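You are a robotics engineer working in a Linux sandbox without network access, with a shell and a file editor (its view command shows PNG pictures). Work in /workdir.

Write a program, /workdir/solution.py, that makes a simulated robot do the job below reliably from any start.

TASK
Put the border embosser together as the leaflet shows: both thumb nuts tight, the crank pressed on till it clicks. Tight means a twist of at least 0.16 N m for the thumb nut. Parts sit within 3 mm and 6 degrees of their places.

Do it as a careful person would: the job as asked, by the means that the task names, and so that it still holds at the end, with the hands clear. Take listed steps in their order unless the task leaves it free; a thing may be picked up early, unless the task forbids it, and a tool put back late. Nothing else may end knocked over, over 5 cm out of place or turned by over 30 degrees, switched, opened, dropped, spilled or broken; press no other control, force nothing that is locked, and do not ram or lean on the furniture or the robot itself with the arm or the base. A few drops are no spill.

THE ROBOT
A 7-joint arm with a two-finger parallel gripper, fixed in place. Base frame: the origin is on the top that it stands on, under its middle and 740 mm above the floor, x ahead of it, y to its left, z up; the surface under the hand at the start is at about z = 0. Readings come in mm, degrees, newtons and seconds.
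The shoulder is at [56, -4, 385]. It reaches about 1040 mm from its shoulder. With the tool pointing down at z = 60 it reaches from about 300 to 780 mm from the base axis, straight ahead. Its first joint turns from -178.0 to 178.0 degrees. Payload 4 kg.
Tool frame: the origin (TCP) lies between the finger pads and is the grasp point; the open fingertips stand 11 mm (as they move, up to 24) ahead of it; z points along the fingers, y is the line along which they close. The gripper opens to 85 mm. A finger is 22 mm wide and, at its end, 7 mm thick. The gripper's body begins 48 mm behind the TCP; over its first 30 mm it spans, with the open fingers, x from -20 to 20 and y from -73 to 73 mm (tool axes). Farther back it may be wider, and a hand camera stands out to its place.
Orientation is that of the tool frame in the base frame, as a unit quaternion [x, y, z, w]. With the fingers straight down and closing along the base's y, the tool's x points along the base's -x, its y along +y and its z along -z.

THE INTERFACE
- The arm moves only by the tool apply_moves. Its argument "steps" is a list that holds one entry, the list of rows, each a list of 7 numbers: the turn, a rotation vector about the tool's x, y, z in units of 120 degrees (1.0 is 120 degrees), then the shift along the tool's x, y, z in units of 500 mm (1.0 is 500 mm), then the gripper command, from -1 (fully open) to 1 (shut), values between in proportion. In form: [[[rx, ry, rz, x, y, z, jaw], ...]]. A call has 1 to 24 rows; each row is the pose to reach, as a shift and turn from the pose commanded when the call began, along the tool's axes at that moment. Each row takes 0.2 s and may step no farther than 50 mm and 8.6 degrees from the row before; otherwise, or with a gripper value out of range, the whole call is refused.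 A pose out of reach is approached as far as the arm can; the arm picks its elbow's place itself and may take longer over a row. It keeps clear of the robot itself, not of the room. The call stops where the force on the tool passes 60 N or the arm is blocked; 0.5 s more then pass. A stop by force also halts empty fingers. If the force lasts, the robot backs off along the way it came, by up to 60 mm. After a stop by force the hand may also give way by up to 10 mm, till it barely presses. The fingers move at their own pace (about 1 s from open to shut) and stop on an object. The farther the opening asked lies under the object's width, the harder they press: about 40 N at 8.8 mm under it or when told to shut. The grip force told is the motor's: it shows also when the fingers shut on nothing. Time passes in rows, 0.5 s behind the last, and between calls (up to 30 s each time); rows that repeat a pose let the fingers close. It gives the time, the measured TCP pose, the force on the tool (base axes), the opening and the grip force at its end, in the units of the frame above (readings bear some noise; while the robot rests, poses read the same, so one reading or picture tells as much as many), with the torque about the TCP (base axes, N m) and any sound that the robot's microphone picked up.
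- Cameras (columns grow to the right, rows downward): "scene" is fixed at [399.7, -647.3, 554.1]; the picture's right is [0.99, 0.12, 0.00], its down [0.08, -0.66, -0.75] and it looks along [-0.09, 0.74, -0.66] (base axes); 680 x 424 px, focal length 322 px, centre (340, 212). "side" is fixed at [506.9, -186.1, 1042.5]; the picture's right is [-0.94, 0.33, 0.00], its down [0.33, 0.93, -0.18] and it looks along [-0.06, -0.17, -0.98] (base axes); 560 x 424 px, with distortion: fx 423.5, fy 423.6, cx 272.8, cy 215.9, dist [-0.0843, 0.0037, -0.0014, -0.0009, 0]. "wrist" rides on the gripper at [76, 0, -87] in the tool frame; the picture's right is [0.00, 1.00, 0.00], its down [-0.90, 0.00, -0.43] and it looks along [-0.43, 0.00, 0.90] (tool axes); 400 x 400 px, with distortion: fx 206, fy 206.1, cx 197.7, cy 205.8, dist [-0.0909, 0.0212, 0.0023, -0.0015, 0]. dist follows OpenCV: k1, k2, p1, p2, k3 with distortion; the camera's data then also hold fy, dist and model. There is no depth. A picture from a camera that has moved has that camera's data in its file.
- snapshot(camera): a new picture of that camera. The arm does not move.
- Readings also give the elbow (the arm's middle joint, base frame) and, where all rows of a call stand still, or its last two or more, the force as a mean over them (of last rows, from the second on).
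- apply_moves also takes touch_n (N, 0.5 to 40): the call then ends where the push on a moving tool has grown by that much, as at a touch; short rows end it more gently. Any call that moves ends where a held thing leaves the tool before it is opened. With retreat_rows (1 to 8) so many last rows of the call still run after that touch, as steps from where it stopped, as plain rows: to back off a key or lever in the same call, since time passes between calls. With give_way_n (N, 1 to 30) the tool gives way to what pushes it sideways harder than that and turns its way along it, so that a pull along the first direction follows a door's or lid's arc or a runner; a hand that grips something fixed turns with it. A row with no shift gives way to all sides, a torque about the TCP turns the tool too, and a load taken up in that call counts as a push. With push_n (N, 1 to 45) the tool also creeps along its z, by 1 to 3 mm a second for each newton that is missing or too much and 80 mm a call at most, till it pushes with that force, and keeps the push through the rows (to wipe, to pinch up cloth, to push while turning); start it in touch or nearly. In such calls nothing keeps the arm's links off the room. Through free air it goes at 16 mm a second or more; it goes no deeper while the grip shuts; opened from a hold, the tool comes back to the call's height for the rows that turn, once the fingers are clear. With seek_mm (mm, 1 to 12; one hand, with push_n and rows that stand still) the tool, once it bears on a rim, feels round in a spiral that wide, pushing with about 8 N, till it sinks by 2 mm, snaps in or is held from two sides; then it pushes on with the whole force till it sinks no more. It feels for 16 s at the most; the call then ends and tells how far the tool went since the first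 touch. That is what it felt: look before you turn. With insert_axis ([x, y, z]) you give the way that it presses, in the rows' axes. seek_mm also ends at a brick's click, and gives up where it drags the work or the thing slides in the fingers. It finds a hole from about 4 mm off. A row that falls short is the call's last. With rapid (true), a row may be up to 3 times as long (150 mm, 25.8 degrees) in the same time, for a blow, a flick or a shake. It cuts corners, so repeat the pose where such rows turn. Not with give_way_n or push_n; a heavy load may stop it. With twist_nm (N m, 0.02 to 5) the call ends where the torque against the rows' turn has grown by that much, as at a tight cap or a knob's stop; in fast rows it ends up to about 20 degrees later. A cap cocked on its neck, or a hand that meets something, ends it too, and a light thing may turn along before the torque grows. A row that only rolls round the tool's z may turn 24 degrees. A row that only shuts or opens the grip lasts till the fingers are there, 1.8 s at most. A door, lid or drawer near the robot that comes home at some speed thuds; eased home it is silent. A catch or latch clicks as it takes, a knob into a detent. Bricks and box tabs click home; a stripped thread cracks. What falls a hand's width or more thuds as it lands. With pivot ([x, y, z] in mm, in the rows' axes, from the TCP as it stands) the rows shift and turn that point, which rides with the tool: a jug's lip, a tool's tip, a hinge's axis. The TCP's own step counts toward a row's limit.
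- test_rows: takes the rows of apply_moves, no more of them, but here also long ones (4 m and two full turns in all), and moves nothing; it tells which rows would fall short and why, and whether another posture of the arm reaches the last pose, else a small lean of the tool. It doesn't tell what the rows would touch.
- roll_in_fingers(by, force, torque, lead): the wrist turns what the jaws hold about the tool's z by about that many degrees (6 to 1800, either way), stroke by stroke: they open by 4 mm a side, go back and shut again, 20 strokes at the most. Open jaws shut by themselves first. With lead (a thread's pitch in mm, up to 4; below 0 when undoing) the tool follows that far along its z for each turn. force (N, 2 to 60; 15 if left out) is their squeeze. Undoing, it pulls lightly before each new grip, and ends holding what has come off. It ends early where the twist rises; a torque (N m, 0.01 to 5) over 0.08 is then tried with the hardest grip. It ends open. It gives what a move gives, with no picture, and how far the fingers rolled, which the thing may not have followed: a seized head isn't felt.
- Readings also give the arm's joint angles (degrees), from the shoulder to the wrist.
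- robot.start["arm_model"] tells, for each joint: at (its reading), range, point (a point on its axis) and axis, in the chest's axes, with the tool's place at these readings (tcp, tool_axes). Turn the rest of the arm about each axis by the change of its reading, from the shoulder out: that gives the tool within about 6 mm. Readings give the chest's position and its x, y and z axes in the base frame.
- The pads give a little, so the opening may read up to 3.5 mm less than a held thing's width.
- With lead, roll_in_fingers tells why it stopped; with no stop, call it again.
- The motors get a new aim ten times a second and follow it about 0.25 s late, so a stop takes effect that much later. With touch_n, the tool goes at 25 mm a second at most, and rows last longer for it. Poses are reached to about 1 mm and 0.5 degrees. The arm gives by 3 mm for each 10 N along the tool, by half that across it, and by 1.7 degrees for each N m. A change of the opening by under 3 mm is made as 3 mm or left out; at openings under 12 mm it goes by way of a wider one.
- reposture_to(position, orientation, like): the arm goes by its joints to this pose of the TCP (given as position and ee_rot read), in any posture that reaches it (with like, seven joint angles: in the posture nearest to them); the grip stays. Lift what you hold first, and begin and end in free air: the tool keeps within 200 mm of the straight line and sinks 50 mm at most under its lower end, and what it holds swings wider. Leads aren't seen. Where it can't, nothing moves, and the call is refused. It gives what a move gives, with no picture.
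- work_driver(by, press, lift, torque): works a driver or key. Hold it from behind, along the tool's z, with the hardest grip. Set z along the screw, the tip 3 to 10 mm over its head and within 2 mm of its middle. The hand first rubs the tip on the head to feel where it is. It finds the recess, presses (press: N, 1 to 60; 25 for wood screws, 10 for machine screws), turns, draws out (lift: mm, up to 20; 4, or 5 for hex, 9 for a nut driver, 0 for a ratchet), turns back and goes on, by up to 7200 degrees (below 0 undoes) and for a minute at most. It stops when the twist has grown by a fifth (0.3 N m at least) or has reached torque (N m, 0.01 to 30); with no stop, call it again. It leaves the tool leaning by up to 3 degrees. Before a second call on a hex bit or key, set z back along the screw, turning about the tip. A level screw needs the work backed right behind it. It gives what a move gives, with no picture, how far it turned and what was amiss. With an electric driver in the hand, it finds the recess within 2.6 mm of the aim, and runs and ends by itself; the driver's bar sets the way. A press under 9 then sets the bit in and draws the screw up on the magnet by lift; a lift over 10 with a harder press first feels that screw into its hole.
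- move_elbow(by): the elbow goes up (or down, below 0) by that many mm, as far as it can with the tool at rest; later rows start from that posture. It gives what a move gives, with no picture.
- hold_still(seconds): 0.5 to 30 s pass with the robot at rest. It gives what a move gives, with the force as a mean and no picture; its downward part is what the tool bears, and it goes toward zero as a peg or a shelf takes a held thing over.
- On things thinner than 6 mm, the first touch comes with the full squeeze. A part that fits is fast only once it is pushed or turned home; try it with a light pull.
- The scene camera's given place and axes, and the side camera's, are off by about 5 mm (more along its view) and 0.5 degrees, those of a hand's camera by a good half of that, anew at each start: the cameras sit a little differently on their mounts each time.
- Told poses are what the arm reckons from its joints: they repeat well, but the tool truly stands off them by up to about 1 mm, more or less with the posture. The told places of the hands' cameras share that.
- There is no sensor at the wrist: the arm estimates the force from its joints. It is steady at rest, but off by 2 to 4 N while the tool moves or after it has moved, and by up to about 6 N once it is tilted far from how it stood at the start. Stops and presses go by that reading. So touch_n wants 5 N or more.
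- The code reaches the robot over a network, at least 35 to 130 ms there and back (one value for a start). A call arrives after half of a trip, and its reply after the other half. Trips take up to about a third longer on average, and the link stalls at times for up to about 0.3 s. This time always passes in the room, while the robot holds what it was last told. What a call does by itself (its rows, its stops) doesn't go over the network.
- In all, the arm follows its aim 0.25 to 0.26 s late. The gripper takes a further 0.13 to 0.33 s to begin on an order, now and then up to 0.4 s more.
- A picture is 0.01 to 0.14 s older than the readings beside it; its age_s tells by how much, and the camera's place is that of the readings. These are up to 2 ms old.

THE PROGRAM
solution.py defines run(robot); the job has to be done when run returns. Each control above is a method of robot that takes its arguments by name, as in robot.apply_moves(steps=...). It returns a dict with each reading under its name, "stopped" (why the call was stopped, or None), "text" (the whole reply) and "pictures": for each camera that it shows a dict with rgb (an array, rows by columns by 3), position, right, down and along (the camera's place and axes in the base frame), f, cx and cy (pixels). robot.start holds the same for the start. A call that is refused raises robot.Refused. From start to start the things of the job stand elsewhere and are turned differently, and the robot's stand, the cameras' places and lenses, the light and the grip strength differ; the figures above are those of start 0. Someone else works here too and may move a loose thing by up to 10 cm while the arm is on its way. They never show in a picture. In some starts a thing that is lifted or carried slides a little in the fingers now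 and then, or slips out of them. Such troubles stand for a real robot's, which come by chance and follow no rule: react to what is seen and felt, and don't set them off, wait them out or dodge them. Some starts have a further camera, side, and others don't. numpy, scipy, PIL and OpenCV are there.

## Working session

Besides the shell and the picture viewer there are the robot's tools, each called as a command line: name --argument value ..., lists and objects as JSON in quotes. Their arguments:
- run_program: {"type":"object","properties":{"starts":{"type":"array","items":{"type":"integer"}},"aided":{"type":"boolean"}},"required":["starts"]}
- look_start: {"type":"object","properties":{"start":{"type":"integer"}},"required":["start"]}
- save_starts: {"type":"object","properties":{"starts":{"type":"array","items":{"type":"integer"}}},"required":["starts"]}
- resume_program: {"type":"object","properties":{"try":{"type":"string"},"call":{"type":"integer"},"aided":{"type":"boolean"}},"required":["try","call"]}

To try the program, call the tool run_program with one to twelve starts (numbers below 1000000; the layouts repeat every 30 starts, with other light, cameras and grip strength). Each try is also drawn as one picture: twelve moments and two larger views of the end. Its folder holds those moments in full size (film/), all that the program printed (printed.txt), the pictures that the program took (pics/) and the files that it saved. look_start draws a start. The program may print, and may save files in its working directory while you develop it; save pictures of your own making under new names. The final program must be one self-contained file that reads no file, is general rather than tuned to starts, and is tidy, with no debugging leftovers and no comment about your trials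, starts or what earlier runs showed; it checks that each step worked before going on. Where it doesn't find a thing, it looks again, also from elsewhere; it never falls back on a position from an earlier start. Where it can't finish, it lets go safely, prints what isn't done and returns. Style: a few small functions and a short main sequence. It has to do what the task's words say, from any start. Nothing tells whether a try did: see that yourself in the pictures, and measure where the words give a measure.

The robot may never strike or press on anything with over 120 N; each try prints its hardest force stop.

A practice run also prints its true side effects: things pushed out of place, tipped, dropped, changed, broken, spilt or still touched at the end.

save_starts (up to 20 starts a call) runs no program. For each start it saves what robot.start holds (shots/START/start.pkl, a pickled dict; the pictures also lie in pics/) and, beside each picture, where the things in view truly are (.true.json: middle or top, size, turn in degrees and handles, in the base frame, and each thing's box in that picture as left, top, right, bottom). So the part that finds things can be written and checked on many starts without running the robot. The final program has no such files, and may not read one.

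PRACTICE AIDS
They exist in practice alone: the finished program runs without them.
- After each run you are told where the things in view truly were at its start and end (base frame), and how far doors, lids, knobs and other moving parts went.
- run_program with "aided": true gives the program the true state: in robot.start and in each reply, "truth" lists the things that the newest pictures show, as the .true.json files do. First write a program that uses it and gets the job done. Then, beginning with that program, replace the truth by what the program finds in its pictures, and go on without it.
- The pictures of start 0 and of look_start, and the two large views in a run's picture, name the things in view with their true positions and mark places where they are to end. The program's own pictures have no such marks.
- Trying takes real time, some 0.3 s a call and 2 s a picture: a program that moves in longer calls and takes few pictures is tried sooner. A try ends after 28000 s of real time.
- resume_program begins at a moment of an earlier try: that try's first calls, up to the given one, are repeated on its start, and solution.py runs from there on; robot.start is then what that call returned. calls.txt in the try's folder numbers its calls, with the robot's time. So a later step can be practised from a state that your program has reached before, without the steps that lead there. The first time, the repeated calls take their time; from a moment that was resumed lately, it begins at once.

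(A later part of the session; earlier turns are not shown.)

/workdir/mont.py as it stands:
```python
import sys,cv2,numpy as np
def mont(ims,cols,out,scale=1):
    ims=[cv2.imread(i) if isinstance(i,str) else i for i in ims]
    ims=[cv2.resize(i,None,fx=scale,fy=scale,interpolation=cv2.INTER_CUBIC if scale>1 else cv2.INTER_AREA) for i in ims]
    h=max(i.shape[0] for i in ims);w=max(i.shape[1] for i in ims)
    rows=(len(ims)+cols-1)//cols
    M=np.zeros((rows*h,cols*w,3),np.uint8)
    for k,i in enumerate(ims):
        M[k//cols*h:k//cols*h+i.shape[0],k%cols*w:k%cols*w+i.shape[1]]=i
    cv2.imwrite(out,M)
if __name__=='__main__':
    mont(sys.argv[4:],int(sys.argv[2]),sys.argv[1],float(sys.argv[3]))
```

```bash
cd /workdir && cat src/f_room.py src/g_table.py
```

```text
# ---------------------------------------------------------------- room to move

@functools.cache
def hand_points(opening):
    """Points all over the hand, in tool axes."""
    boxes = [Box(*(low + high)[:2] / 2, *(high - low)[:2], low[2], high[2]) for low, high in hand_boxes(opening)]
    return np.vstack([surface(box, gap) for box, gap in zip(boxes, (3, 5, 8, 8) * 2 + (10,) * 6)])


class Relief:
    """The height of the things round a point, each grown sideways by a margin."""

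    def __init__(self, things, centre, margin, cell=1.0, count=640):
        self.corner, self.cell, self.count = np.asarray(centre)[:2] - cell * count / 2, cell, count
        heights = np.zeros(count * count, np.float32)
        for each in things:
            if np.linalg.norm((each.middle - centre)[:2]) < each.shape.radius + cell * count / 2:
                points = apply(each.pose, each.shape.skin)
                np.maximum.at(heights, self.cells(points[:, 0], points[:, 1]), points[:, 2].astype(np.float32))
        heights = heights.reshape(count, count)
        heights[[0, -1]] = heights[:, [0, -1]] = 0
        size = 2 * max(1, round(margin / cell)) + 1
        self.heights = cv2.dilate(heights, cv2.getStructuringElement(cv2.MORPH_ELLIPSE, (size, size)))

    def cells(self, x, y):
        row, column = (np.clip((value - low) / self.cell, 0, self.count - 1).astype(int)
                       for value, low in zip((x, y), self.corner))
        return row * self.count + column

    def under(self, points):
        return self.heights.take(self.cells(points[..., 0], points[..., 1]))

    def clearance(self, points):
        """The least height of the points above the relief; they run along the last axis but one."""
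        return (points[..., 2] - self.under(points)).min(-1)


def about_shoulder(angle):
    return shift(*SHOULDER) @ spin(z=angle) @ shift(*-SHOULDER)


def way_over(relief, start, goal, load, lowest):
    """Poses that swing round the shoulder from above the start to above the goal.

    They keep the load's points clear of the relief and no lower than lowest, and rise and sink only once.
    """
    first, last = bearing(start), bearing(goal)
    ends = about_shoulder(-first) @ start, about_shoulder(-last) @ goal
    count = int(max(len(between(*ends, 20, 6)), abs(last - first) / 2, 2))
    way = [about_shoulder(first + share * (last - first)) @ part_way(*ends, share) for share in np.linspace(0, 1, count + 1)]
    points = np.array([apply(each, load) for each in way])
    lifts = np.maximum(12 - relief.clearance(points), lowest - points[..., 2].min(1))
    needs = np.array([each[2, 3] for each in way]) + lifts
    ramp = needs - lifts
    needs = np.maximum(maximum_filter1d(needs, 5), ramp)
    heights = np.minimum(np.maximum.accumulate(needs), np.maximum.accumulate(needs[::-1])[::-1])
    return [shift(z=height - each[2, 3]) @ each for each, height in zip(way, heights)]


# ---------------------------------------------------------------- what is on the table

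def find_kit(views):
    """Rough poses of the board with the base and the plate on it, the likeliest first."""
    for view in views:
        view.expect([])
    places = []
    for point in spots(views, "teal", np.eye(4), np.arange(-300, 1000, 8), np.arange(-900, 900, 8), [24], 4, 4):
        turns = [pose((*point[:2], MAT_TOP), (0, 0, yaw)) for yaw in range(0, 360, 15)]
        places.append(narrow_down(LAID_OUT, views, search(LAID_OUT, views, turns, grid(100, 10))[0], (30, 12)))
    return search(LAID_OUT, views, places, np.zeros((1, 3))) if places else []


class Table:
    """The things found so far, and where they are."""

    def __init__(self, frame):
        self.board, self.blocks, self.base = (Thing(shape, frame) for shape in (BOARD, BLOCKS, BASE))
        self.leaflet = Thing(LEAFLET_ROOM, frame)
        self.room = [Thing(BACK_WALL, frame), Thing(ROBOT, np.eye(4))]
        self.fitted, self.loose = [], []

    def things(self, but=None):
        return [each for each in (self.board, self.blocks, self.base, self.leaflet, *self.room, *self.fitted, *self.loose)
                if each is not but]

    def show(self, views, but=None):
        """Tells the views what else they hold."""
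        for view in views:
            view.expect(self.things(but))

    def missing(self, kind):
        return STOCK[kind] - sum(each.shape is kind for each in self.loose + self.fitted)

    def mat_colour(self, views):
        points = apply(self.board.pose, BOARD.patches[:, :3])
        return np.median(np.vstack([view.at(view.image, pixels)[view.at(view.clear, pixels) > 0]
                                    for view in views for pixels in [view.project(points)]]), axis=0)

    def find_board(self, views):
        self.show(views, self.blocks)
        place = refine(BLOCKS, views, narrow_down(BLOCKS, views, self.board.pose, (30, 4), (6, 1)), LEVEL)
        self.board.pose = self.blocks.pose = place

    def find_leaflet(self, views):
        self.show(views, self.leaflet)
        lean = shift(z=-MAT_TOP) @ spin(x=63.2)
        place = narrow_down(LEAFLET, views, self.board.pose @ shift(y=150) @ lean, (100, 24), (40, 12), (12, 3))
        self.leaflet = Thing(LEAFLET, refine(LEAFLET, views, place, LEVEL))

    def find_base(self, views):
        """Measures the base anew, with all that is fitted to it; tells whether the views show it."""
        self.show(views, self.base)
        place = refine(BASE, views, self.base.pose, LEVEL + np.eye(6) / 2, (3, 2, 1.5))
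        if rate(BASE, views, place) < 0.3:
            place = refine(BASE, views, narrow_down(BASE, views, place, (110, 40), (30, 12), (8, 3)), LEVEL)
        self.base.share = rate(BASE, views, place)
        if self.base.share > 0.2:
            change = place @ inverse(self.base.pose)
            for each in (self.base, *self.fitted):
                each.pose = change @ each.pose
        return self.base.share > 0.2

    def floors(self, kind, point):
        """The heights at which a part near this point may lie."""
        heights = Relief([self.board, self.blocks, self.base, *self.fitted], point, 1, count=int(2 * kind.radius) + 20).heights
        levels, counts = np.unique(np.round(heights[4:-4, 4:-4] * 2) / 2, return_counts=True)
        levels = levels[counts > 60].tolist()
        return levels + [MAT_TOP / 2] * (0 in levels and MAT_TOP in levels)

    def fit(self, kind, views, point, guesses=()):
        """The likeliest pose of such a part with its paint near the point."""
        floors = self.floors(kind, point)
        places = search(kind, views, [shift(*point[:2]) @ rest for rest in kind.rests], grid(18, 2, floors))
        upright = next(place for place in places if tilt_of(place) < 1)
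        parts = [self.settle(kind, views, place, floors) for place in (*guesses, upright, *places[:5])]
        return max(parts, key=lambda each: each.share + 0.03 * (tilt_of(each.pose) < 1))

    @staticmethod
    def settle(kind, views, place, floors):
        """Refines a pose; a part that nearly stands on a floor is taken to stand on it."""
        place = refine(kind, views, place, FREE)
        floor = min(floors, key=lambda height: abs(height - place[2, 3]))
        if tilt_of(place) < 5 and abs(place[2, 3] - floor) < 2.5:
            level = pose((*apply(place, (0, 0, kind.middle[2]))[:2], floor), (0, 0, heading(place[:3, 0])))
            place = refine(kind, views, level, LEVEL, (2, 1.5))
        return Thing(kind, place, rate(kind, views, place))

    def candidates(self, kind, views):
        """What may be further parts of a kind, the likeliest first."""
        self.show(views)
        parts = []
        for point in spots(views, kind.paint, self.board.pose, np.arange(-560, 560, 3), np.arange(-280, 340, 3),
                           (16, 28, 52, 84), 1.7, self.missing(kind) + 5):
            near = nearest_views(views, point)
            if near:
                parts.append(self.fit(kind, near, point))
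        return sorted((each for each in parts if each.share > 0.12), key=lambda each: -each.share)

    def is_new(self, part):
        return all(np.linalg.norm(part.middle - each.middle) > 13 for each in self.loose + self.fitted)

    def review(self, part, views):
        """Fits a loose part anew, or forgets it; tells whether it is there."""
        self.show(views, part)
        found = self.fit(part.shape, views, apply(part.pose, part.shape.mark), [part.pose])
        part.pose, part.share = found.pose, found.share
        self.loose.remove(part)
        if part.share > 0.22 and self.is_new(part):
            self.loose.append(part)
        return part in self.loose

    def free_spots(self, part):
        """Level poses on the mat with room all round, within easy reach."""
        points = apply(self.board.pose, lattice(range(-300, 301, 10), range(-160, 61, 10), [0]))
        others = np.vstack([apply(each.pose, each.shape.points)
                            for each in (self.blocks, self.base, *self.loose) if each is not part])
        room = cKDTree(others[:, :2]).query(points[:, :2])[0]
        worth = (np.minimum(room, 60) - abs(np.linalg.norm((points - SHOULDER)[:, :2], axis=1) - 470) / 12
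                 - np.linalg.norm(points - part.middle, axis=1) / 40)
        out = []
        for k in np.argsort(-worth):
            if len(out) < 3 and room[k] > part.shape.radius + 8 and all(np.linalg.norm(points[k] - each) > 60 for each in out):
                out.append(points[k])
        return [pose(point, (0, 0, heading(point - SHOULDER))) for point in out]


def nearest_views(views, point):
    return sorted((view for view in views if view.open_to(point[None])[0]),
                  key=lambda view: np.linalg.norm(view.pose[:3, 3] - point))[:3]


def find_held(kind, view, tool, held):
    """Where a part lies in the fingers (tool axes), given where it lay; None if the picture doesn't show it."""
    turn = np.kron(np.eye(2), tool[:3, :3].T)
    stiffness = np.diag((1.5, 2, 0.7, 10, 0.7, 10)) @ turn
    swings = [nudged(kind, tool @ held, (0, 0, 0, *tool[:3, 1] * angle)) for angle in range(-24, 25, 4)]
    slid = search(kind, [view], swings, lattice([0], [0], np.arange(-12, 4, 1.0)))[0]
    places = [refine(kind, [view], place, stiffness, (2.5, 2, 1.5)) for place in (tool @ held, slid)]
    shares = [rate(kind, [view], place) + bonus for place, bonus in zip(places, (0.03, 0))]
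    return inverse(tool) @ places[np.argmax(shares)]
```

```bash
cd /workdir && cat src/h_plan.py dev.py d13.py build.sh
```

```text
# ---------------------------------------------------------------- how to take a part

Goal = collections.namedtuple("Goal", "seat host")
Stance = collections.namedtuple("Stance", "cost turn gap goal")
Plan = collections.namedtuple("Plan", "cost width grip pick put")
MARGINS = ((4, 7, 0), (2, 4.5, 0.7), (1, 2.5, 2))  # room beside the hand, gap at each pad, cost


@functools.cache
def grips(kind):
    """Ways to hold a part: pitch, width, tool poses in the part's axes that differ by a shift, and their costs."""
    out = []
    for pitch in sorted(range(-147, 148, 7), key=abs):
        for x, low, high, width, turn in kind.holds:
            tool = spin(y=180 + pitch)
            tips = lattice(range(-12, 13, 2), [0], np.arange(1.5, high + 10, 1 if high - low < 20 else 2))
            line = (lattice([0], [0], steps(low, high, 0.5)) - tips[:, None]) @ tool[:3, :3]
            on_pad = (abs(line[..., 0]) < 10) & (line[..., 2] < -0.3) & (line[..., 2] > -36)
            length = on_pad.mean(1) * (high - low)
            aside = abs((line[..., 0] * on_pad).sum(1)) / np.maximum(on_pad.sum(1), 1)
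            costs = abs(pitch) / 15 + 3 * (1 - np.minimum(length / min(22, high - low), 1)) + aside / 4 + tips[:, 2] / 200
            keep = (length > min(9, 0.55 * (high - low))) & (tips[:, 2] - 11 * abs(tool[2, 0]) > 1)
            if keep.any():
                out.append((pitch, width, np.array([shift(x) @ spin(z=turn) @ shift(*tip) @ tool @ shift(z=-tip_depth(width))
                                                    for tip in tips[keep]]), costs[keep]))
    return out


class Site:
    """A part at a pose among the other things: where it is taken or where it is put."""

    def __init__(self, kind, place, others, flips, goal=None):
        self.place, self.goal = place, goal
        self.things, self.reliefs = [*others, Thing(kind, place)], {}
        level = 0 if kind.period or tilt_of(place) < 3 else heading(place[2, :2])
        self.turns = [spin(z=level + yaw) @ flip for yaw in range(0, 360, kind.period or 15) for flip in flips]

    def relief(self, margin):
        if margin not in self.reliefs:
            self.reliefs[margin] = Relief(self.things, self.place[:3, 3], margin)
        return self.reliefs[margin]

    def stances(self, width, tools):
        """For each of the grips, the cheapest way to stand the hand there."""
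        best = [Stance(np.inf, None, None, None)] * len(tools)
        for cost, turn in sorted(self.within_reach(tools[len(tools) // 2]), key=lambda each: each[0]):
            placed = self.place @ turn @ tools
            for margin, gap, extra in MARGINS:
                open_to = [k for k, each in enumerate(best) if each.cost > cost + extra]
                hand = hand_points(width + 2 * gap) + (0, 0, tip_depth(width) - tip_depth(width + 2 * gap))
                points = hand @ placed[0, :3, :3].T + placed[open_to, None, :3, 3]
                for k in np.compress(self.relief(margin).clearance(points) > 1.2, open_to):
                    best[k] = Stance(cost + extra, turn, gap, self.goal)
        return best

    def within_reach(self, grip):
        for turn in self.turns:
            tool = self.place @ turn @ grip
            lean = 180 - tilt_of(tool)
            if lean < 58 and abs(tool[2, 1]) < 0.5 and all(reachable(shift(z=lift) @ tool) for lift in (0, 50, 110)):
                yield (lean / 45) ** 2 + 3 * abs(tool[2, 1]) + (roll_of(tool) / 130) ** 2, turn


def best_plan(kind, here, targets, steepest, jitter):
    """The cheapest grip that suits both the part's place and one of the targets."""
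    best = Plan(np.inf, *[None] * 4)
    for pitch, width, tools, costs in grips(kind):
        if abs(pitch) > steepest or abs(pitch) / 15 > best.cost:
            break
        picks = here.stances(width, tools)
        usable = [k for k, pick in enumerate(picks) if costs[k] + pick.cost < best.cost]
        for target in targets if usable else ():
            luck = jitter()
            for k, put in zip(usable, target.stances(width, tools[usable])):
                cost = costs[k] + picks[k].cost + put.cost + luck
                if cost < best.cost:
                    best = Plan(cost, width, tools[k], picks[k], put)
    return best if best.grip is not None else None


def halfway_goals(table, part):
    """Places to put a part down for a new grip: upright ones, and ones where it lies."""
    kind, spots_ = part.shape, [inverse(table.board.pose) @ each for each in table.free_spots(part)]
    turns = [spin(z=yaw) for yaw in range(0, kind.period or 1, 45)]
    upright = ([seat for seat in HOLDERS if seat.kind is kind]
               or [Seat(kind, spot @ turn) for spot in spots_ for turn in turns])
    roll = 0 if not kind.period else heading(-part.pose[2, :2] * (1, -1)) if 45 < tilt_of(part.pose) < 135 else 90
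    lying = [Seat(kind, spot @ kind.resting(spin(z=yaw) @ spin(y=90) @ spin(z=roll)))
             for spot in spots_[:2] for yaw in (90, -90, 125, -125)]
    return [[Goal(seat, table.board) for seat in seats] for seats in (upright, lying)]


def plan_move(table, part, seat, jitter):
    """How to take a part and where to put it: in its seat if one grip will do, else halfway there."""
    kind, others = part.shape, table.things(part)
    here = Site(kind, part.pose, others, kind.flips)
    direct = [Goal(seat, table.base)] if seat else []
    for goals, steepest in zip((direct, *halfway_goals(table, part)), (22, 180, 180)):
        targets = [Site(kind, goal.host.pose @ goal.seat.place, others, [np.eye(4)], goal) for goal in goals]
        plan = best_plan(kind, here, targets, steepest, jitter) if targets else None
        if plan:
            return plan
    return None


def vantage(table, point, spots_, load, start):
    """Tool poses, turned alike, that have the point at these places in tool axes and in plain view."""
    relief = Relief(table.things(), point, 15, 4, 250)
    across = np.cross(unit((point - SHOULDER) * (1, 1, 0)), UP)
    marks = point + grid(8, 8)
    options = []
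    for lean, roll in itertools.product((0, 15, -15, 30, 45), range(-120, 121, 30)):
        turn = spin(*across * lean) @ downward((0, 0, 0), heading(point - SHOULDER) + 180 - roll)
        tools = [shift(*point) @ turn @ shift(*-np.array(spot)) for spot in spots_]
        lifts = [max(0, 12 - relief.clearance(apply(tool, load)), CRUISE - apply(tool, load)[:, 2].min()) for tool in tools]
        tools = [shift(z=lift) @ tool for lift, tool in zip(lifts, tools)]
        if all(map(reachable, tools)):
            hidden = np.mean([np.any([each.hides(marks, apply(tool, EYE)) for each in table.things()
                                      if np.linalg.norm(each.middle - point) > 12], axis=0) for tool in tools])
            options.append((abs(lean) / 15 + max(lifts) / 30 + 6 * hidden + abs(roll - roll_of(start)) / 120 + abs(roll) / 200, tools))
    return min(options, key=lambda each: each[0])[1] if options else []


import pickle,glob,os,time,sys
from mont import mont
for _f in sorted(glob.glob('/workdir/src/[a-w]_*.py')): exec(compile(open(_f).read(),_f,'exec'))
np.set_printoptions(precision=2,suppress=True,linewidth=200)
def load(f): return pickle.load(open(f,'rb'))
def mkview(f,cam):
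    d=load(f); return View(d['pic'],cam,d['pose'],d['opening'])
def setup(run):
    T=load(run+'/all.tru'); pl=[t for t in T if t['name']=='bridge plate'][0]
    base=pose([*pl['centre'][:2],8],[0,0,pl['yaw']])@shift(y=102)
    d=load(run+'/cal1.pkl'); cam=Camera(d['pic'],d['pose'][:3,3])
    base=calibrate(cam,[mkview(f'{run}/cal{k}.pkl',cam) for k in range(3)],base)
    return T,cam,base
def crop(view,shape,place,size=250,half=None,text='',extra=()):
    _,q,_,_=view.lines(shape,place); c=(q.min(0)+q.max(0))/2; h=half or max(np.ptp(q,axis=0).max()*.7,12); sc=size/2/h
    im=cv2.warpAffine(view.picture['rgb'][...,::-1],np.array([[sc,0,-sc*(c[0]-h)],[0,sc,-sc*(c[1]-h)]]),(size,size),flags=cv2.INTER_CUBIC)
    for u,ok in zip((q-c+h)*sc,view.at(view.clear,q)): cv2.circle(im,tuple(np.round(u).astype(int)),1,(0,255,0) if ok else (0,0,255),-1)
    for i,l in enumerate(text.split('\n')): cv2.putText(im,l,(2,12+13*i),0,.42,(0,255,255))
    return im
RUNS=sorted(glob.glob('/workdir/runs/00[89]_*'))
SH={'bush':BUSH,'nut':NUT,'brass':BRASS,'rubber':RUBBER,'guide':GUIDE,'sleeve':SLEEVE,'plate':PLATE,'crank':CRANK}
def kind_of(t):
    k=[s for s in SH if s in t['name']]; return k[0] if k else None
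def setup2(run):
    f=run+'/setup.pk'
    if os.path.exists(f): return load(f)
    T,cam,base=setup(run); cam2=Camera(*(lambda d:(d['pic'],d['pose'][:3,3]))(load(run+'/cal1.pkl')))
    m0=cam2.mount; V=[mkview(g,cam2) for g in sorted(glob.glob(run+'/cal*.pkl')+glob.glob(run+'/hi*.pkl')+glob.glob(run+'/lo*.pkl'))]
    base=calibrate(cam2,V,base); pickle.dump((T,cam2.mount,base),open(f,'wb')); return T,cam2.mount,base
def rig(run):
    T,m,base=setup2(run); d=load(run+'/cal1.pkl'); cam=Camera(d['pic'],d['pose'][:3,3]); cam.mount=m; return T,cam,base
from dev import *
import json
def table_for(s):
    T={}
    for f in glob.glob(f'shots/{s}/pics/*.true.json'):
        for t in json.load(open(f))['things']: T[t['name'],tuple(t['centre'])]=t
    T=list(T.values()); pl=[t for t in T if 'plate' in t['name']][0]
    B=pose([*pl['centre'][:2],8],[0,0,pl['yaw']])@shift(y=102); W=Table(B); W.leaflet=Thing(LEAFLET,B@shift(0,170,-8)@spin(x=63.2))
    for t in T:
        if 'leaflet' in t['name']: W.leaflet.pose=pose((*t['centre'][:2],0),(0,0,t['yaw']))@shift(y=-96)@spin(x=63.2)
        k=kind_of(t)
        if k:
            K=SH[k]; R=spin(z=t['yaw'])@(spin(x=t['tilt'])@spin(z=4) if k in('crank',) else spin(y=t['tilt']))
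            P=shift(*t['centre'])@R@shift(*-K.middle)
            if t['tilt']==0: P[2,3]=t['foot_top_z'][0]
            W.loose.append(Thing(K,P))
    return W
for s in map(int,sys.argv[1:]):
    W=table_for(s); o=f'== {s}'; t0=time.time()
    for seat in SEATS:
        part=min((p for p in W.loose if p.shape is seat.kind),key=lambda p:tilt_of(p.pose)); o+=f' | {seat.kind.name.split()[-1][:5]} t{tilt_of(part.pose):.0f}:'
        for k in range(4):
            pl=plan_move(W,part,seat,lambda:0)
            if not pl: o+=' NONE'; break
            g=pl.put.goal; tp=part.pose@pl.pick.turn@pl.grip; part.pose=g.host.pose@g.seat.place
            tip=apply(pl.grip,(0,0,tip_depth(pl.width)))
            o+=f" {'D' if g.host is W.base else 'U' if tilt_of(part.pose)<1 else 'L'}{180-tilt_of(pl.grip):.0f}"+(f"/{180-tilt_of(tp):.0f}" if abs(tilt_of(tp)-tilt_of(pl.grip))>1 else '')+f" z{tip[2]:.0f}"+(f" g{pl.pick.gap}" if pl.pick.gap<7 else '')+(f" G{pl.put.gap}" if pl.put.gap<7 else '')
            if g.host is W.base: break
        part.pose=W.base.pose@seat.place@shift(z=-8.2*(seat.kind is NUT)); W.loose.remove(part); W.fitted.append(part)
    print(o,'%.0fs'%(time.time()-t0),flush=True)
#!/bin/bash
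cat "$@" > solution.py
```

View /workdir/start0/pics/000_scene.png

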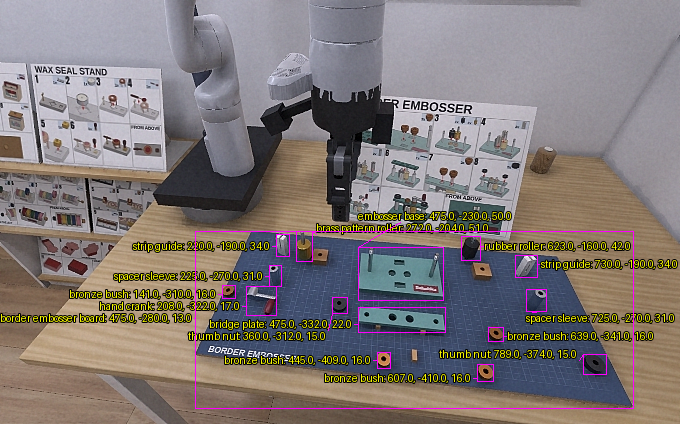

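```bash
cd /workdir && cat t3.py xlib.py t5.py | head -220; ls runs; ls runs/012_start52 | head -80 | tr '\n' ' '
```

```text
import pickle,time,builtins
np.set_printoptions(precision=1,suppress=True,linewidth=200)
def print(*a): builtins.print(*a,file=open('log.txt','a'))
class X:
    def __init__(s,robot):
        s.robot=robot; s.a=Arm(robot); s.truth={}; s.n=0; s.see(robot.start)
        s.cam=Camera(robot.start['pictures']['wrist'],s.a.pose[:3,3]) if 'wrist' in robot.start.get('pictures',{}) else None
    def see(s,r):
        for t in r.get('truth',[]): s.truth[t['name'],tuple(t['centre'])]=t
    def log(s,tag,text=False):
        r=s.a.reply; print(tag,'t',r['time_s'],'pos',r['position'],'F',r['wrist_force'],'M',r['moment'],'op',r['opening'],r['finger_force'],r['stopped'],r.get('sound'))
        if text: print('      >>',{k:v for k,v in r.items() if k not in ('time_s','position','ee_rot','wrist_force','moment','opening','finger_force','joint angles','elbow','chest position','chest axes','text','pictures','truth','stopped') and 'joints allow' not in k},[l for l in r['text'].split('\n') if ':' not in l[:45] or 'stop' in l[:20]])
    def snap(s,name):
        a=s.a; a.read(s.robot.hold_still(seconds=0.5)); r=s.robot.snapshot(camera='wrist'); s.see(r); s.last=r['truth']
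        pickle.dump(dict(pic=r['pictures']['wrist'],pose=a.pose,opening=a.opening,truth=r['truth']),open(f'{s.n:02d}{name}.pkl','wb')); s.n+=1
        if s.cam is None: s.cam=Camera(r['pictures']['wrist'],a.pose[:3,3])
        return View(r['pictures']['wrist'],s.cam,a.pose,a.opening)
    def goto(s,T,z=0,fine=False):
        a=s.a
        top=max(z,a.pose[2,3],T[2,3]); up=shift(z=top-a.pose[2,3])@a.pose; over=shift(z=top-T[2,3])@T
        path=(between(a.pose,up) if top>a.pose[2,3]+1 else [])+between(up,over)+(between(over,T) if top>T[2,3]+1 else [])
        txt=s.robot.test_rows(steps=a.steps(path[:24]))['text']
        drift=abs(a.joints-a.posture_for(a.pose)).max()
        if drift>50 or 'every row' not in txt:
            a.move(up); a.repose(over,a.posture_for(over)); print('  repose'); a.move(T)
        else: a.follow(path+[T,T])
        if a.reply['stopped']: s.log('  STOP',True); raise Failed()
        e=[(inverse(T)@a.pose)[:3,3]]
        if fine:
            a.read(s.robot.hold_still(seconds=0.5)); e.append((inverse(T)@a.pose)[:3,3]); a.follow([T,T]); e.append((inverse(T)@a.pose)[:3,3]); a.follow([T,T]); e.append((inverse(T)@a.pose)[:3,3])
            print('   err',*e,turn_of(inverse(T)@a.pose))
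def lean(T):
    out=unit((T[:3,3]-SHOULDER)*(1,1,0)); ax=np.cross(out,UP)
    for l in (0,8,-8,16,-16,24,-24,32,40):
        U=pose(T[:3,3],(spin(*ax*l)@T)[:3,:3])
        if reachable(U) and reachable(shift(z=40)@U): return U
def yaw_for(c,base_yaw,period):
    return min(np.arange(-360,361,period)+base_yaw,key=lambda y:abs(roll_of(downward(c,y))))
def run(robot):
    x=X(robot); a=x.a
    pl=[t for t in x.truth.values() if t['name']=='bridge plate'][0]
    B=pose([*pl['centre'][:2],8],[0,0,pl['yaw']])@shift(y=102)
    az=heading(B[:3,3]-SHOULDER); V=[]
    for k,(ro,pit,dx,dy,dz) in enumerate(((-100,0,-60,-25,117),(0,12,0,30,150),(100,0,60,-25,117),(0,0,0,-70,117))):
        x.goto(downward(apply(B,(dx,dy,dz)),az+180+ro)@spin(y=pit)); V.append(x.snap('cal'))
    B=calibrate(x.cam,V,B); print('B',B[:3,3],heading(B[:3,0])); pickle.dump((B,x.cam.mount),open('base.pk','wb'))
    T=list(x.truth.values()); get=lambda n:[t for t in T if n in t['name']]
    T=[t for t in T if t['tilt']<3 or 'crank' in t['name']]
    bu,gu,sl,nu=get('bush'),get('guide'),get('sleeve'),get('nut')
    jobs=[(bu[0],BUSH_SHAPE,(-15.3,0,9),9,22,7),(bu[1],BUSH_SHAPE,(15.3,0,9),9,22,7),
      (get('rubber')[0],RUBBER_SHAPE,(-15.3,0,10),30,30,16),(get('brass')[0],BRASS_SHAPE,(15.3,0,10),30,30,16),
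      (gu[0],GUIDE_SHAPE,(0,29,8),32,20,8),(gu[1],GUIDE_SHAPE,(0,-29,8),32,20,8),
      (sl[0],SLEEVE_SHAPE,(-62,0,16),26,18,68),(sl[1],SLEEVE_SHAPE,(62,0,16),26,18,68),
      (pl,PLATE_SHAPE,(0,0,62.4),1.5,30,34),
      (bu[2],BUSH_SHAPE,(-15.3,0,63.4),9,22,15),(bu[-1],BUSH_SHAPE,(15.3,0,63.4),9,22,33),
      (nu[0],NUT_SHAPE,(-62,0,70.4),5,28,14),(nu[-1],NUT_SHAPE,(62,0,70.4),5,28,14)]
    by=heading(B[:3,0])
    def job(t,sh,at,tip,w,depth):
        print('==',t['name'],t['centre'])
        c=np.array(t['centre']); P=pose(c,[0,0,t['yaw']])@shift(*-sh.middle)
        off=90 if sh is GUIDE_SHAPE else 0
        y=yaw_for(c,t['yaw']+off,180) if sh in(GUIDE_SHAPE,PLATE_SHAPE) else heading(c-SHOULDER)+180
        V=[]; a.jaws=OPEN
        for j,s in enumerate((-45,45)):
            x.goto(lean(downward([c[0],c[1],125],y)@shift(x=-20,y=s)),135); V.append(x.snap('near'))
        z=P[2,3]; P=refine(sh,V,P,stiffness=(.02,.02,1,3,3,.02)); print('  fit',apply(P,sh.middle),tilt_of(P))
        if sh in(GUIDE_SHAPE,PLATE_SHAPE): y=yaw_for(c,heading(P[:3,0])+off,180)
        z=18.3 if sh is PLATE_SHAPE else 8.3
        G=downward([P[0,3],P[1,3],z+tip+23],y); a.jaws=w+16
        x.goto(G,fine=True); x.log('  at'); a.grip(w-9); x.log('  grip')
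        a.move(shift(z=30)@G,15); x.snap('held'); x.log('  lifted')
        goal=apply(B,at); H=downward(goal+(0,0,tip+23),yaw_for(goal,by+off,180))
        if sh is BRASS_SHAPE: x.goto(shift(*B[:3,0]*3+UP*22)@H,125+tip+23)
        x.goto(shift(z=depth+6)@H,0 if sh is BRASS_SHAPE else 125+tip+23,fine=True); x.snap('over'); x.log('  over')
        a.move(shift(z=-3)@H,5,touch_n=7); x.log('  down dz %.1f'%(a.pose[2,3]-H[2,3]),True)
        if a.pose[2,3]-H[2,3]>1.5 and sh is not NUT_SHAPE:
            a.follow([a.pose]*3,push_n=12,seek_mm=4); x.log('  seek d '+str(a.pose[:3,3]-H[:3,3]),True)
        if sh is NUT_SHAPE:
            for k in range(3):
                a.read(robot.roll_in_fingers(by=1800,torque=0.25,lead=1.25)); x.log('  roll dz %.1f'%(a.pose[2,3]-H[2,3]),True)
        a.grip(w+10); a.rise(25); a.jaws=OPEN; a.rise(45); x.snap('after'); print('  truth',[(u['name'],apply(inverse(B),u['centre']),u['tilt']) for u in x.last if u['name']==t['name'] and np.linalg.norm(u['centre']-B[:3,3])<130])

    for t,*rest in jobs:
        for k in range(3):
            try: job(t,*rest); break
            except Failed:
                a.jaws=OPEN; a.rise(60); x.snap('lost'); p=a.pose[:3,3]
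                c=[u for u in x.last if u['name']==t['name']]; print('  seen',c)
                if not c: return
                t=min(c,key=lambda u:np.linalg.norm(u['centre']-p))
                if t['tilt']>3: return
import pickle,time,builtins
np.set_printoptions(precision=1,suppress=True,linewidth=200)
def print(*a): builtins.print(*a,file=open('log.txt','a'))
class X:
    def __init__(s,robot):
        s.robot=robot; s.a=Arm(robot); s.truth={}; s.n=0; s.see(robot.start)
        s.cam=Camera(robot.start['pictures']['wrist'],s.a.pose[:3,3]) if 'wrist' in robot.start.get('pictures',{}) else None
    def see(s,r):
        for t in r.get('truth',[]): s.truth[t['name'],tuple(t['centre'])]=t
    def log(s,tag,text=False):
        r=s.a.reply; print(tag,'t',r['time_s'],'pos',r['position'],'F',r['wrist_force'],'M',r['moment'],'op',r['opening'],r['finger_force'],r['stopped'],r.get('sound'))
        if text: print('      >>',{k:v for k,v in r.items() if k not in ('time_s','position','ee_rot','wrist_force','moment','opening','finger_force','joint angles','elbow','chest position','chest axes','text','pictures','truth','stopped') and 'joints allow' not in k},[l for l in r['text'].split('\n') if ':' not in l[:45] or 'stop' in l[:20]])
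    def snap(s,name):
        a=s.a; a.read(s.robot.hold_still(seconds=0.5)); r=s.robot.snapshot(camera='wrist'); s.see(r); s.last=r['truth']
        pickle.dump(dict(pic=r['pictures']['wrist'],pose=a.pose,opening=a.opening,truth=r['truth']),open(f'{s.n:02d}{name}.pkl','wb')); s.n+=1
        if s.cam is None: s.cam=Camera(r['pictures']['wrist'],a.pose[:3,3])
        return View(r['pictures']['wrist'],s.cam,a.pose,a.opening)
    def goto(s,T,z=0,fine=False):
        a=s.a
        top=max(z,a.pose[2,3],T[2,3]); up=shift(z=top-a.pose[2,3])@a.pose; over=shift(z=top-T[2,3])@T
        path=(between(a.pose,up) if top>a.pose[2,3]+1 else [])+between(up,over)+(between(over,T) if top>T[2,3]+1 else [])
        txt=s.robot.test_rows(steps=a.steps(path[:24]))['text']
        drift=abs(a.joints-a.posture_for(a.pose)).max()
        if drift>50 or 'every row' not in txt:
            a.move(up); a.repose(over,a.posture_for(over)); print('  repose'); a.move(T)
        else: a.follow(path+[T,T])
        if a.reply['stopped']: s.log('  STOP',True); raise Failed()
        e=[(inverse(T)@a.pose)[:3,3]]
        if fine:
            a.read(s.robot.hold_still(seconds=0.5)); e.append((inverse(T)@a.pose)[:3,3]); a.follow([T,T]); e.append((inverse(T)@a.pose)[:3,3]); a.follow([T,T]); e.append((inverse(T)@a.pose)[:3,3])
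            print('   err',*e,turn_of(inverse(T)@a.pose))
def lean(T):
    out=unit((T[:3,3]-SHOULDER)*(1,1,0)); ax=np.cross(out,UP)
    for l in (0,8,-8,16,-16,24,-24,32,40):
        U=pose(T[:3,3],(spin(*ax*l)@T)[:3,:3])
        if reachable(U) and reachable(shift(z=40)@U): return U
def yaw_for(c,base_yaw,period):
    return min(np.arange(-360,361,period)+base_yaw,key=lambda y:abs(roll_of(downward(c,y))))
import pickle,builtins
np.set_printoptions(precision=0,suppress=True,linewidth=200)
def print(*a): builtins.print(*a,file=open('log.txt','a'))
def run(robot):
    a=Arm(robot); pl=[t for t in robot.start['truth'] if t['name']=='bridge plate'][0]
    B=pose([*pl['centre'][:2],8],[0,0,pl['yaw']])@shift(y=102)
    R=Relief([Thing(s,B) for s in (LEAFLET_ROOM,BACK_WALL)]+[Thing(ROBOT,np.eye(4))],(300,0,0),15,4,500)
    rng=np.random.default_rng(int(abs(B[0,3]*7+B[1,3]))); D=[]
    def go(T,tag):
        way=way_over(R,a.pose,T,hand_points(85),110); rows=between(a.pose,way[0])+thinned(way,45)+[way[-1]]*2
        sub=[rows[int(k)] for k in np.linspace(0,len(rows)-1,min(24,len(rows)))]
        txt=robot.test_rows(steps=a.steps(sub))['text']; ok='every row' in txt; J0=a.joints; t0=a.reply['time_s']
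        res=a.follow(rows) if ok else None
        print(tag,'rows',len(rows),'dt %.1f'%(a.reply['time_s']-t0),'test',ok,'res',res,'r %.0f tilt %.0f out %.0f roll %.0f'%(np.hypot(*(T[:2,3]-SHOULDER[:2])),180-tilt_of(T),wrap(heading(T[:3,2])-bearing(T)),roll_of(T)),'wayreach',all(reachable(w) for w in way),'J',a.joints,'canon',a.posture_for(way[-1]),'elbow z',a.reply['elbow'][2],'' if ok else txt[:420])
        D.append((way[-1],J0,a.joints,ok,res))
        if res==False: print('   ',a.reply['text'][-300:])
        return ok
    home=downward(apply(B,(0,-60,140)),bearing(B)+180); n=0
    while n<22:
        c=apply(B,(rng.uniform(-340,340),rng.uniform(-190,0),30))
        T=pose(c,(spin(z=rng.uniform(0,360))@spin(y=180+rng.choice([-40,-30,35,45,52])))[:3,:3])
        if not(reachable(T) and reachable(shift(z=110)@T)) or R.clearance(apply(T,hand_points(85)))<0: continue
        n+=1; go(T,'tilted')
        if n%2==0:
            go(home,'  home')
            if abs(a.joints[2])>12:
                t0=a.reply['time_s']; p=a.pose; a.read(robot.move_elbow(by=150)); print('     elbow ->',a.joints,a.reply['elbow'][2],'dt %.1f'%(a.reply['time_s']-t0),distance(p,a.pose).round(1),a.reply['stopped'],a.reply['text'].split('\n')[-1])
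    pickle.dump(D,open('D.pk','wb'))
002_start1
004_start1
005_start1
006_start0
007_start10
007_start17
008_start10
008_start17
009_start11
009_start12
009_start13
009_start15
009_start2
009_start21
009_start6
009_start9
010_start22
010_start23
011_start22
012_start27
012_start52
012_start57
013_start52
014_start52
015_start52
016_start2
016_start27
00cal.pkl 01cal.pkl 02cal.pkl 03cal.pkl 04near.pkl 05near.pkl 06held.pkl 07over.pkl 08after.pkl 09near.pkl 10near.pkl 11held.pkl 12over.pkl 13after.pkl 14near.pkl 15near.pkl 16held.pkl 17over.pkl 18after.pkl 19near.pkl 20near.pkl 21held.pkl 22over.pkl 23after.pkl 24near.pkl 25near.pkl 26held.pkl 27over.pkl 28after.pkl 29near.pkl 30near.pkl 31held.pkl 32over.pkl 33after.pkl 34near.pkl 35near.pkl 36held.pkl 37over.pkl 38after.pkl 39near.pkl 40near.pkl 41held.pkl 42over.pkl 43after.pkl 44near.pkl 45near.pkl 46held.pkl 47over.pkl 48after.pkl 49near.pkl 50near.pkl 51held.pkl 52over.pkl 53after.pkl 54near.pkl 55near.pkl 56held.pkl 57over.pkl 58after.pkl 59near.pkl 60near.pkl 61held.pkl 62over.pkl 63after.pkl 64near.pkl 65near.pkl 66held.pkl 67over.pkl 68after.pkl base.pk calls.txt film film.png log.txt pics printed.txt solution.py 
```

```bash
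cd /workdir && cat t4.py | head -60; ls runs/012_start52/pics | head -8; ls runs/012_start52/pics | wc -l; head -c 900 runs/012_start52/calls.txt; df -h /workdir | tail -1; du -sh runs; grep -n "seek" -A1 runs/012_start*/log.txt | cut -c1-420 | head -12; grep -h "STOP" -A1 runs/01[01]_start22/log.txt | cut -c1-500 | head
```

```text
def run(robot):
    x=X.__new__(X); x.robot=robot; x.truth={}; x.n=0; x.cam=None
    x.a=a=Arm(robot); z0=a.pose[2,3]
    def look():
        x.snap('nut'); return [(u['centre'],u['yaw']) for u in x.last if 'base' in u['name'] or ('nut' in u['name'] and u['centre'][2]>50)]
    c=np.array([506.7,-40.5,0]); az=heading(c-SHOULDER)+180
    def at(roll): return downward(c+(0,0,78.5+3.5+23),az-roll)
    for g in (25,25,24,22,19):
        a.jaws=38; a.follow([at(r) for r in np.linspace(-roll_of(a.pose),-80,14)]+[at(-80)]); a.grip(g); print('grip',g,a.reply['finger_force'],a.reply['moment'],look())
        for j in range(16):
            a.follow([at(-80+10*j+5),at(-80+10*j+10)]*1+[at(-80+10*j+10)]); r=a.reply
            print('   roll %.1f'%-roll_of(a.pose),r['moment'][2],r['wrist_force'],r['stopped'],[l for l in r['text'].split('\n') if 'sound' in l or 'heard' in l],look() if j%2 else '')
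        a.grip(38); x.log('open'); print(look())
000_scene.json
000_scene.png
000_side.json
000_side.png
000_wrist.json
000_wrist.png
005_wrist.json
005_wrist.png
144
1 0.1 s test_rows
2 4.6 s apply_moves
3 5.7 s hold_still
4 5.8 s snapshot
5 6.0 s test_rows
6 10.1 s apply_moves
7 11.2 s hold_still
8 11.3 s snapshot
9 11.5 s test_rows
10 15.6 s apply_moves
11 16.7 s hold_still
12 16.8 s snapshot
13 17.0 s test_rows
14 17.8 s apply_moves
15 21.6 s reposture_to
16 22.5 s apply_moves
17 23.6 s hold_still
18 23.8 s snapshot
19 24.0 s test_rows
20 26.7 s apply_moves
21 27.8 s hold_still
22 27.9 s snapshot
23 28.3 s test_rows
24 30.4 s apply_moves
25 31.5 s hold_still
26 31.6 s snapshot
27 31.8 s test_rows
28 33.6 s apply_moves
29 34.8 s hold_still
30 35.8 s apply_moves
31 36.8 s apply_moves
32 38.9 s apply_moves
33 40.1 s apply_moves
34 41.2 s hold_still
35 41.4 s snapshot
36 41.5 s test_rows
37 45.0 s apply_moves
38 46.1 s hold_still
39 47.1 s apply_moves
40 48.2 s apply_moves
41 49.3 s hold_still
42 49.4 s snapshot
43 51.3 s apply_moves
44 52.6 s apply_m/dev/vda        252G  2.1G   80G   3% /
579M	runs
runs/012_start27/log.txt:56:  seek d [-0.6  1.6 -0.5] t 183.8 pos [523.3, 150.2, 70.5] F [0.7, -1.3, 8.2] M [-0.18, 0.15, -0.02] op 20.1 28.2 None None
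runs/012_start27/log.txt-57-      >> {'mean force': [-1.32, 0.7, 8.1], 'the tool went since the first touch': [-0.8, 1.6, -0.6]} []
--
runs/012_start52/log.txt:79:  seek d [ 0.4 -0.  -0.4] t 250.1 pos [506.7, -40.8, 72.6] F [-0.2, 1.1, 1.4] M [-0.19, -0.15, 0.04] op 17.8 29.7 stopped in row 3: it sank and bears again, or is held from two sides; the commanded pose is now the measured one None
runs/012_start52/log.txt-80-      >> {'mean force': [-0.4, 0.48, 5.49], 'the tool went since the first touch': [0.0, 0.7, -54.7], 'stopped in row 3': 'it sank and bears again, or is held from two sides; the commanded pose is now the measured one'} ['stopped in row 3: it sank and bears again, or is held from two sides; the commanded pose is now the measured one']
```

```bash
cd /workdir && tail -40 runs/014_start52/solution.py | head -60; grep -h -i "left\|slip\|leav" runs/01[01]_start22/*.txt | cut -c1-400 | head -5; cat runs/014_start52/log.txt | cut -c1-220 | tail -12
```

```text
        if drift>50 or 'every row' not in txt:
            a.move(up); a.repose(over,a.posture_for(over)); print('  repose'); a.move(T)
        else: a.follow(path+[T,T])
        if a.reply['stopped']: s.log('  STOP',True); raise Failed()
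        e=[(inverse(T)@a.pose)[:3,3]]
        if fine:
            a.read(s.robot.hold_still(seconds=0.5)); e.append((inverse(T)@a.pose)[:3,3]); a.follow([T,T]); e.append((inverse(T)@a.pose)[:3,3]); a.follow([T,T]); e.append((inverse(T)@a.pose)[:3,3])
            print('   err',*e,turn_of(inverse(T)@a.pose))
def lean(T):
    out=unit((T[:3,3]-SHOULDER)*(1,1,0)); ax=np.cross(out,UP)
    for l in (0,8,-8,16,-16,24,-24,32,40):
        U=pose(T[:3,3],(spin(*ax*l)@T)[:3,:3])
        if reachable(U) and reachable(shift(z=40)@U): return U
def yaw_for(c,base_yaw,period):
    return min(np.arange(-360,361,period)+base_yaw,key=lambda y:abs(roll_of(downward(c,y))))
def run(robot):
    x=X.__new__(X); x.robot=robot; x.truth={}; x.n=0; x.cam=None
    x.a=a=Arm(robot); z0=a.pose[2,3]
    def look():
        x.snap('nut'); print('   ',[(u['name'],u['centre'],u['yaw'],u['tilt']) for u in x.last if 'base' in u['name'] or ('nut' in u['name'] and u['centre'][2]>50)])
    a.grip(38); look()
    c=np.array([506.6,-40.5,0]); az=heading(c-SHOULDER)+180
    zb=86.7
    def at(roll,z): return downward(c+(0,0,max(z,79)+3+23),az-roll)
    done=False
    for k in range(11):
        a.jaws=38; a.follow([at(r,zb) for r in np.linspace(-roll_of(a.pose),-130,14)]+[at(-130,zb)]); a.grip(22); m0=a.reply['moment']
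        n=13 if zb>80.2 else 24; top=130 if n==13 else 110
        a.follow([at(r,zb-(r+130)/360*1.25) for r in np.linspace(-130,top,n+1)[1:]],twist_nm=0.15)
        turned=-roll_of(a.pose)+130; zb-=turned/360*1.25; x.log(f'stroke {k} turned {turned:.0f} zb {zb:.1f} m0 {m0} J {a.joints}',False)
        if a.reply['stopped']:
            look()
            for j in range(12):
                a.follow([a.pose@spin(z=3)]*3); x.log('   +3 roll %.1f'%-roll_of(a.pose))
                if j%4==3: look()
                if abs(a.reply['moment'][2])>0.7: break
            done=True
        a.grip(38); x.log('   open'); look()
        if done and zb<79.5: break
        done=False
   +3 roll 88.0 t 686.8 pos [506.8, -40.6, 106.1] F [0.3, 0.9, -0.2] M [-0.28, 0.15, 0.23] op 28.0 21.4 None None
   +3 roll 91.1 t 688.1 pos [506.7, -40.6, 106.1] F [0.1, 0.7, 0.6] M [-0.33, 0.05, 0.2] op 28.0 21.5 None None
   +3 roll 94.3 t 689.3 pos [506.7, -40.6, 106.1] F [0.0, 0.7, 0.4] M [-0.31, 0.05, 0.16] op 28.0 22.0 None None
   +3 roll 97.1 t 690.5 pos [506.7, -40.6, 106.1] F [-0.6, 1.4, 0.1] M [-0.27, -0.07, 0.13] op 28.0 21.3 None None
    [('thumb nut', [507.0, -40.0, 86.0], -83.0, 0), ('embosser base', [463.0, 4.0, 50.0], 135.0, 0)]
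   +3 roll 99.9 t 693.0 pos [506.7, -40.6, 106.1] F [0.0, 0.9, 1.0] M [-0.15, 0.01, 0.28] op 28.0 21.3 None None
   +3 roll 103.2 t 694.3 pos [506.7, -40.6, 106.0] F [-0.5, 0.6, -0.7] M [0.04, -0.12, 0.35] op 28.0 21.8 None None
   +3 roll 106.0 t 695.5 pos [506.6, -40.6, 106.0] F [-1.0, 0.0, 0.0] M [0.05, -0.13, 0.19] op 28.0 21.7 None None
   +3 roll 108.9 t 696.7 pos [506.6, -40.6, 106.0] F [0.2, -0.2, 0.0] M [0.23, 0.05, 0.24] op 28.0 22.0 None None
    [('thumb nut', [507.0, -40.0, 86.0], -95.0, 0), ('embosser base', [463.0, 4.0, 50.0], 135.0, 0)]
   open t 699.2 pos [506.6, -40.6, 106.0] F [0.3, -0.3, 0.0] M [0.2, 0.03, 0.24] op 37.4 0.2 None None
    [('thumb nut', [507.0, -40.0, 86.0], -95.0, 0), ('embosser base', [463.0, 4.0, 50.0], 135.0, 0)]
```

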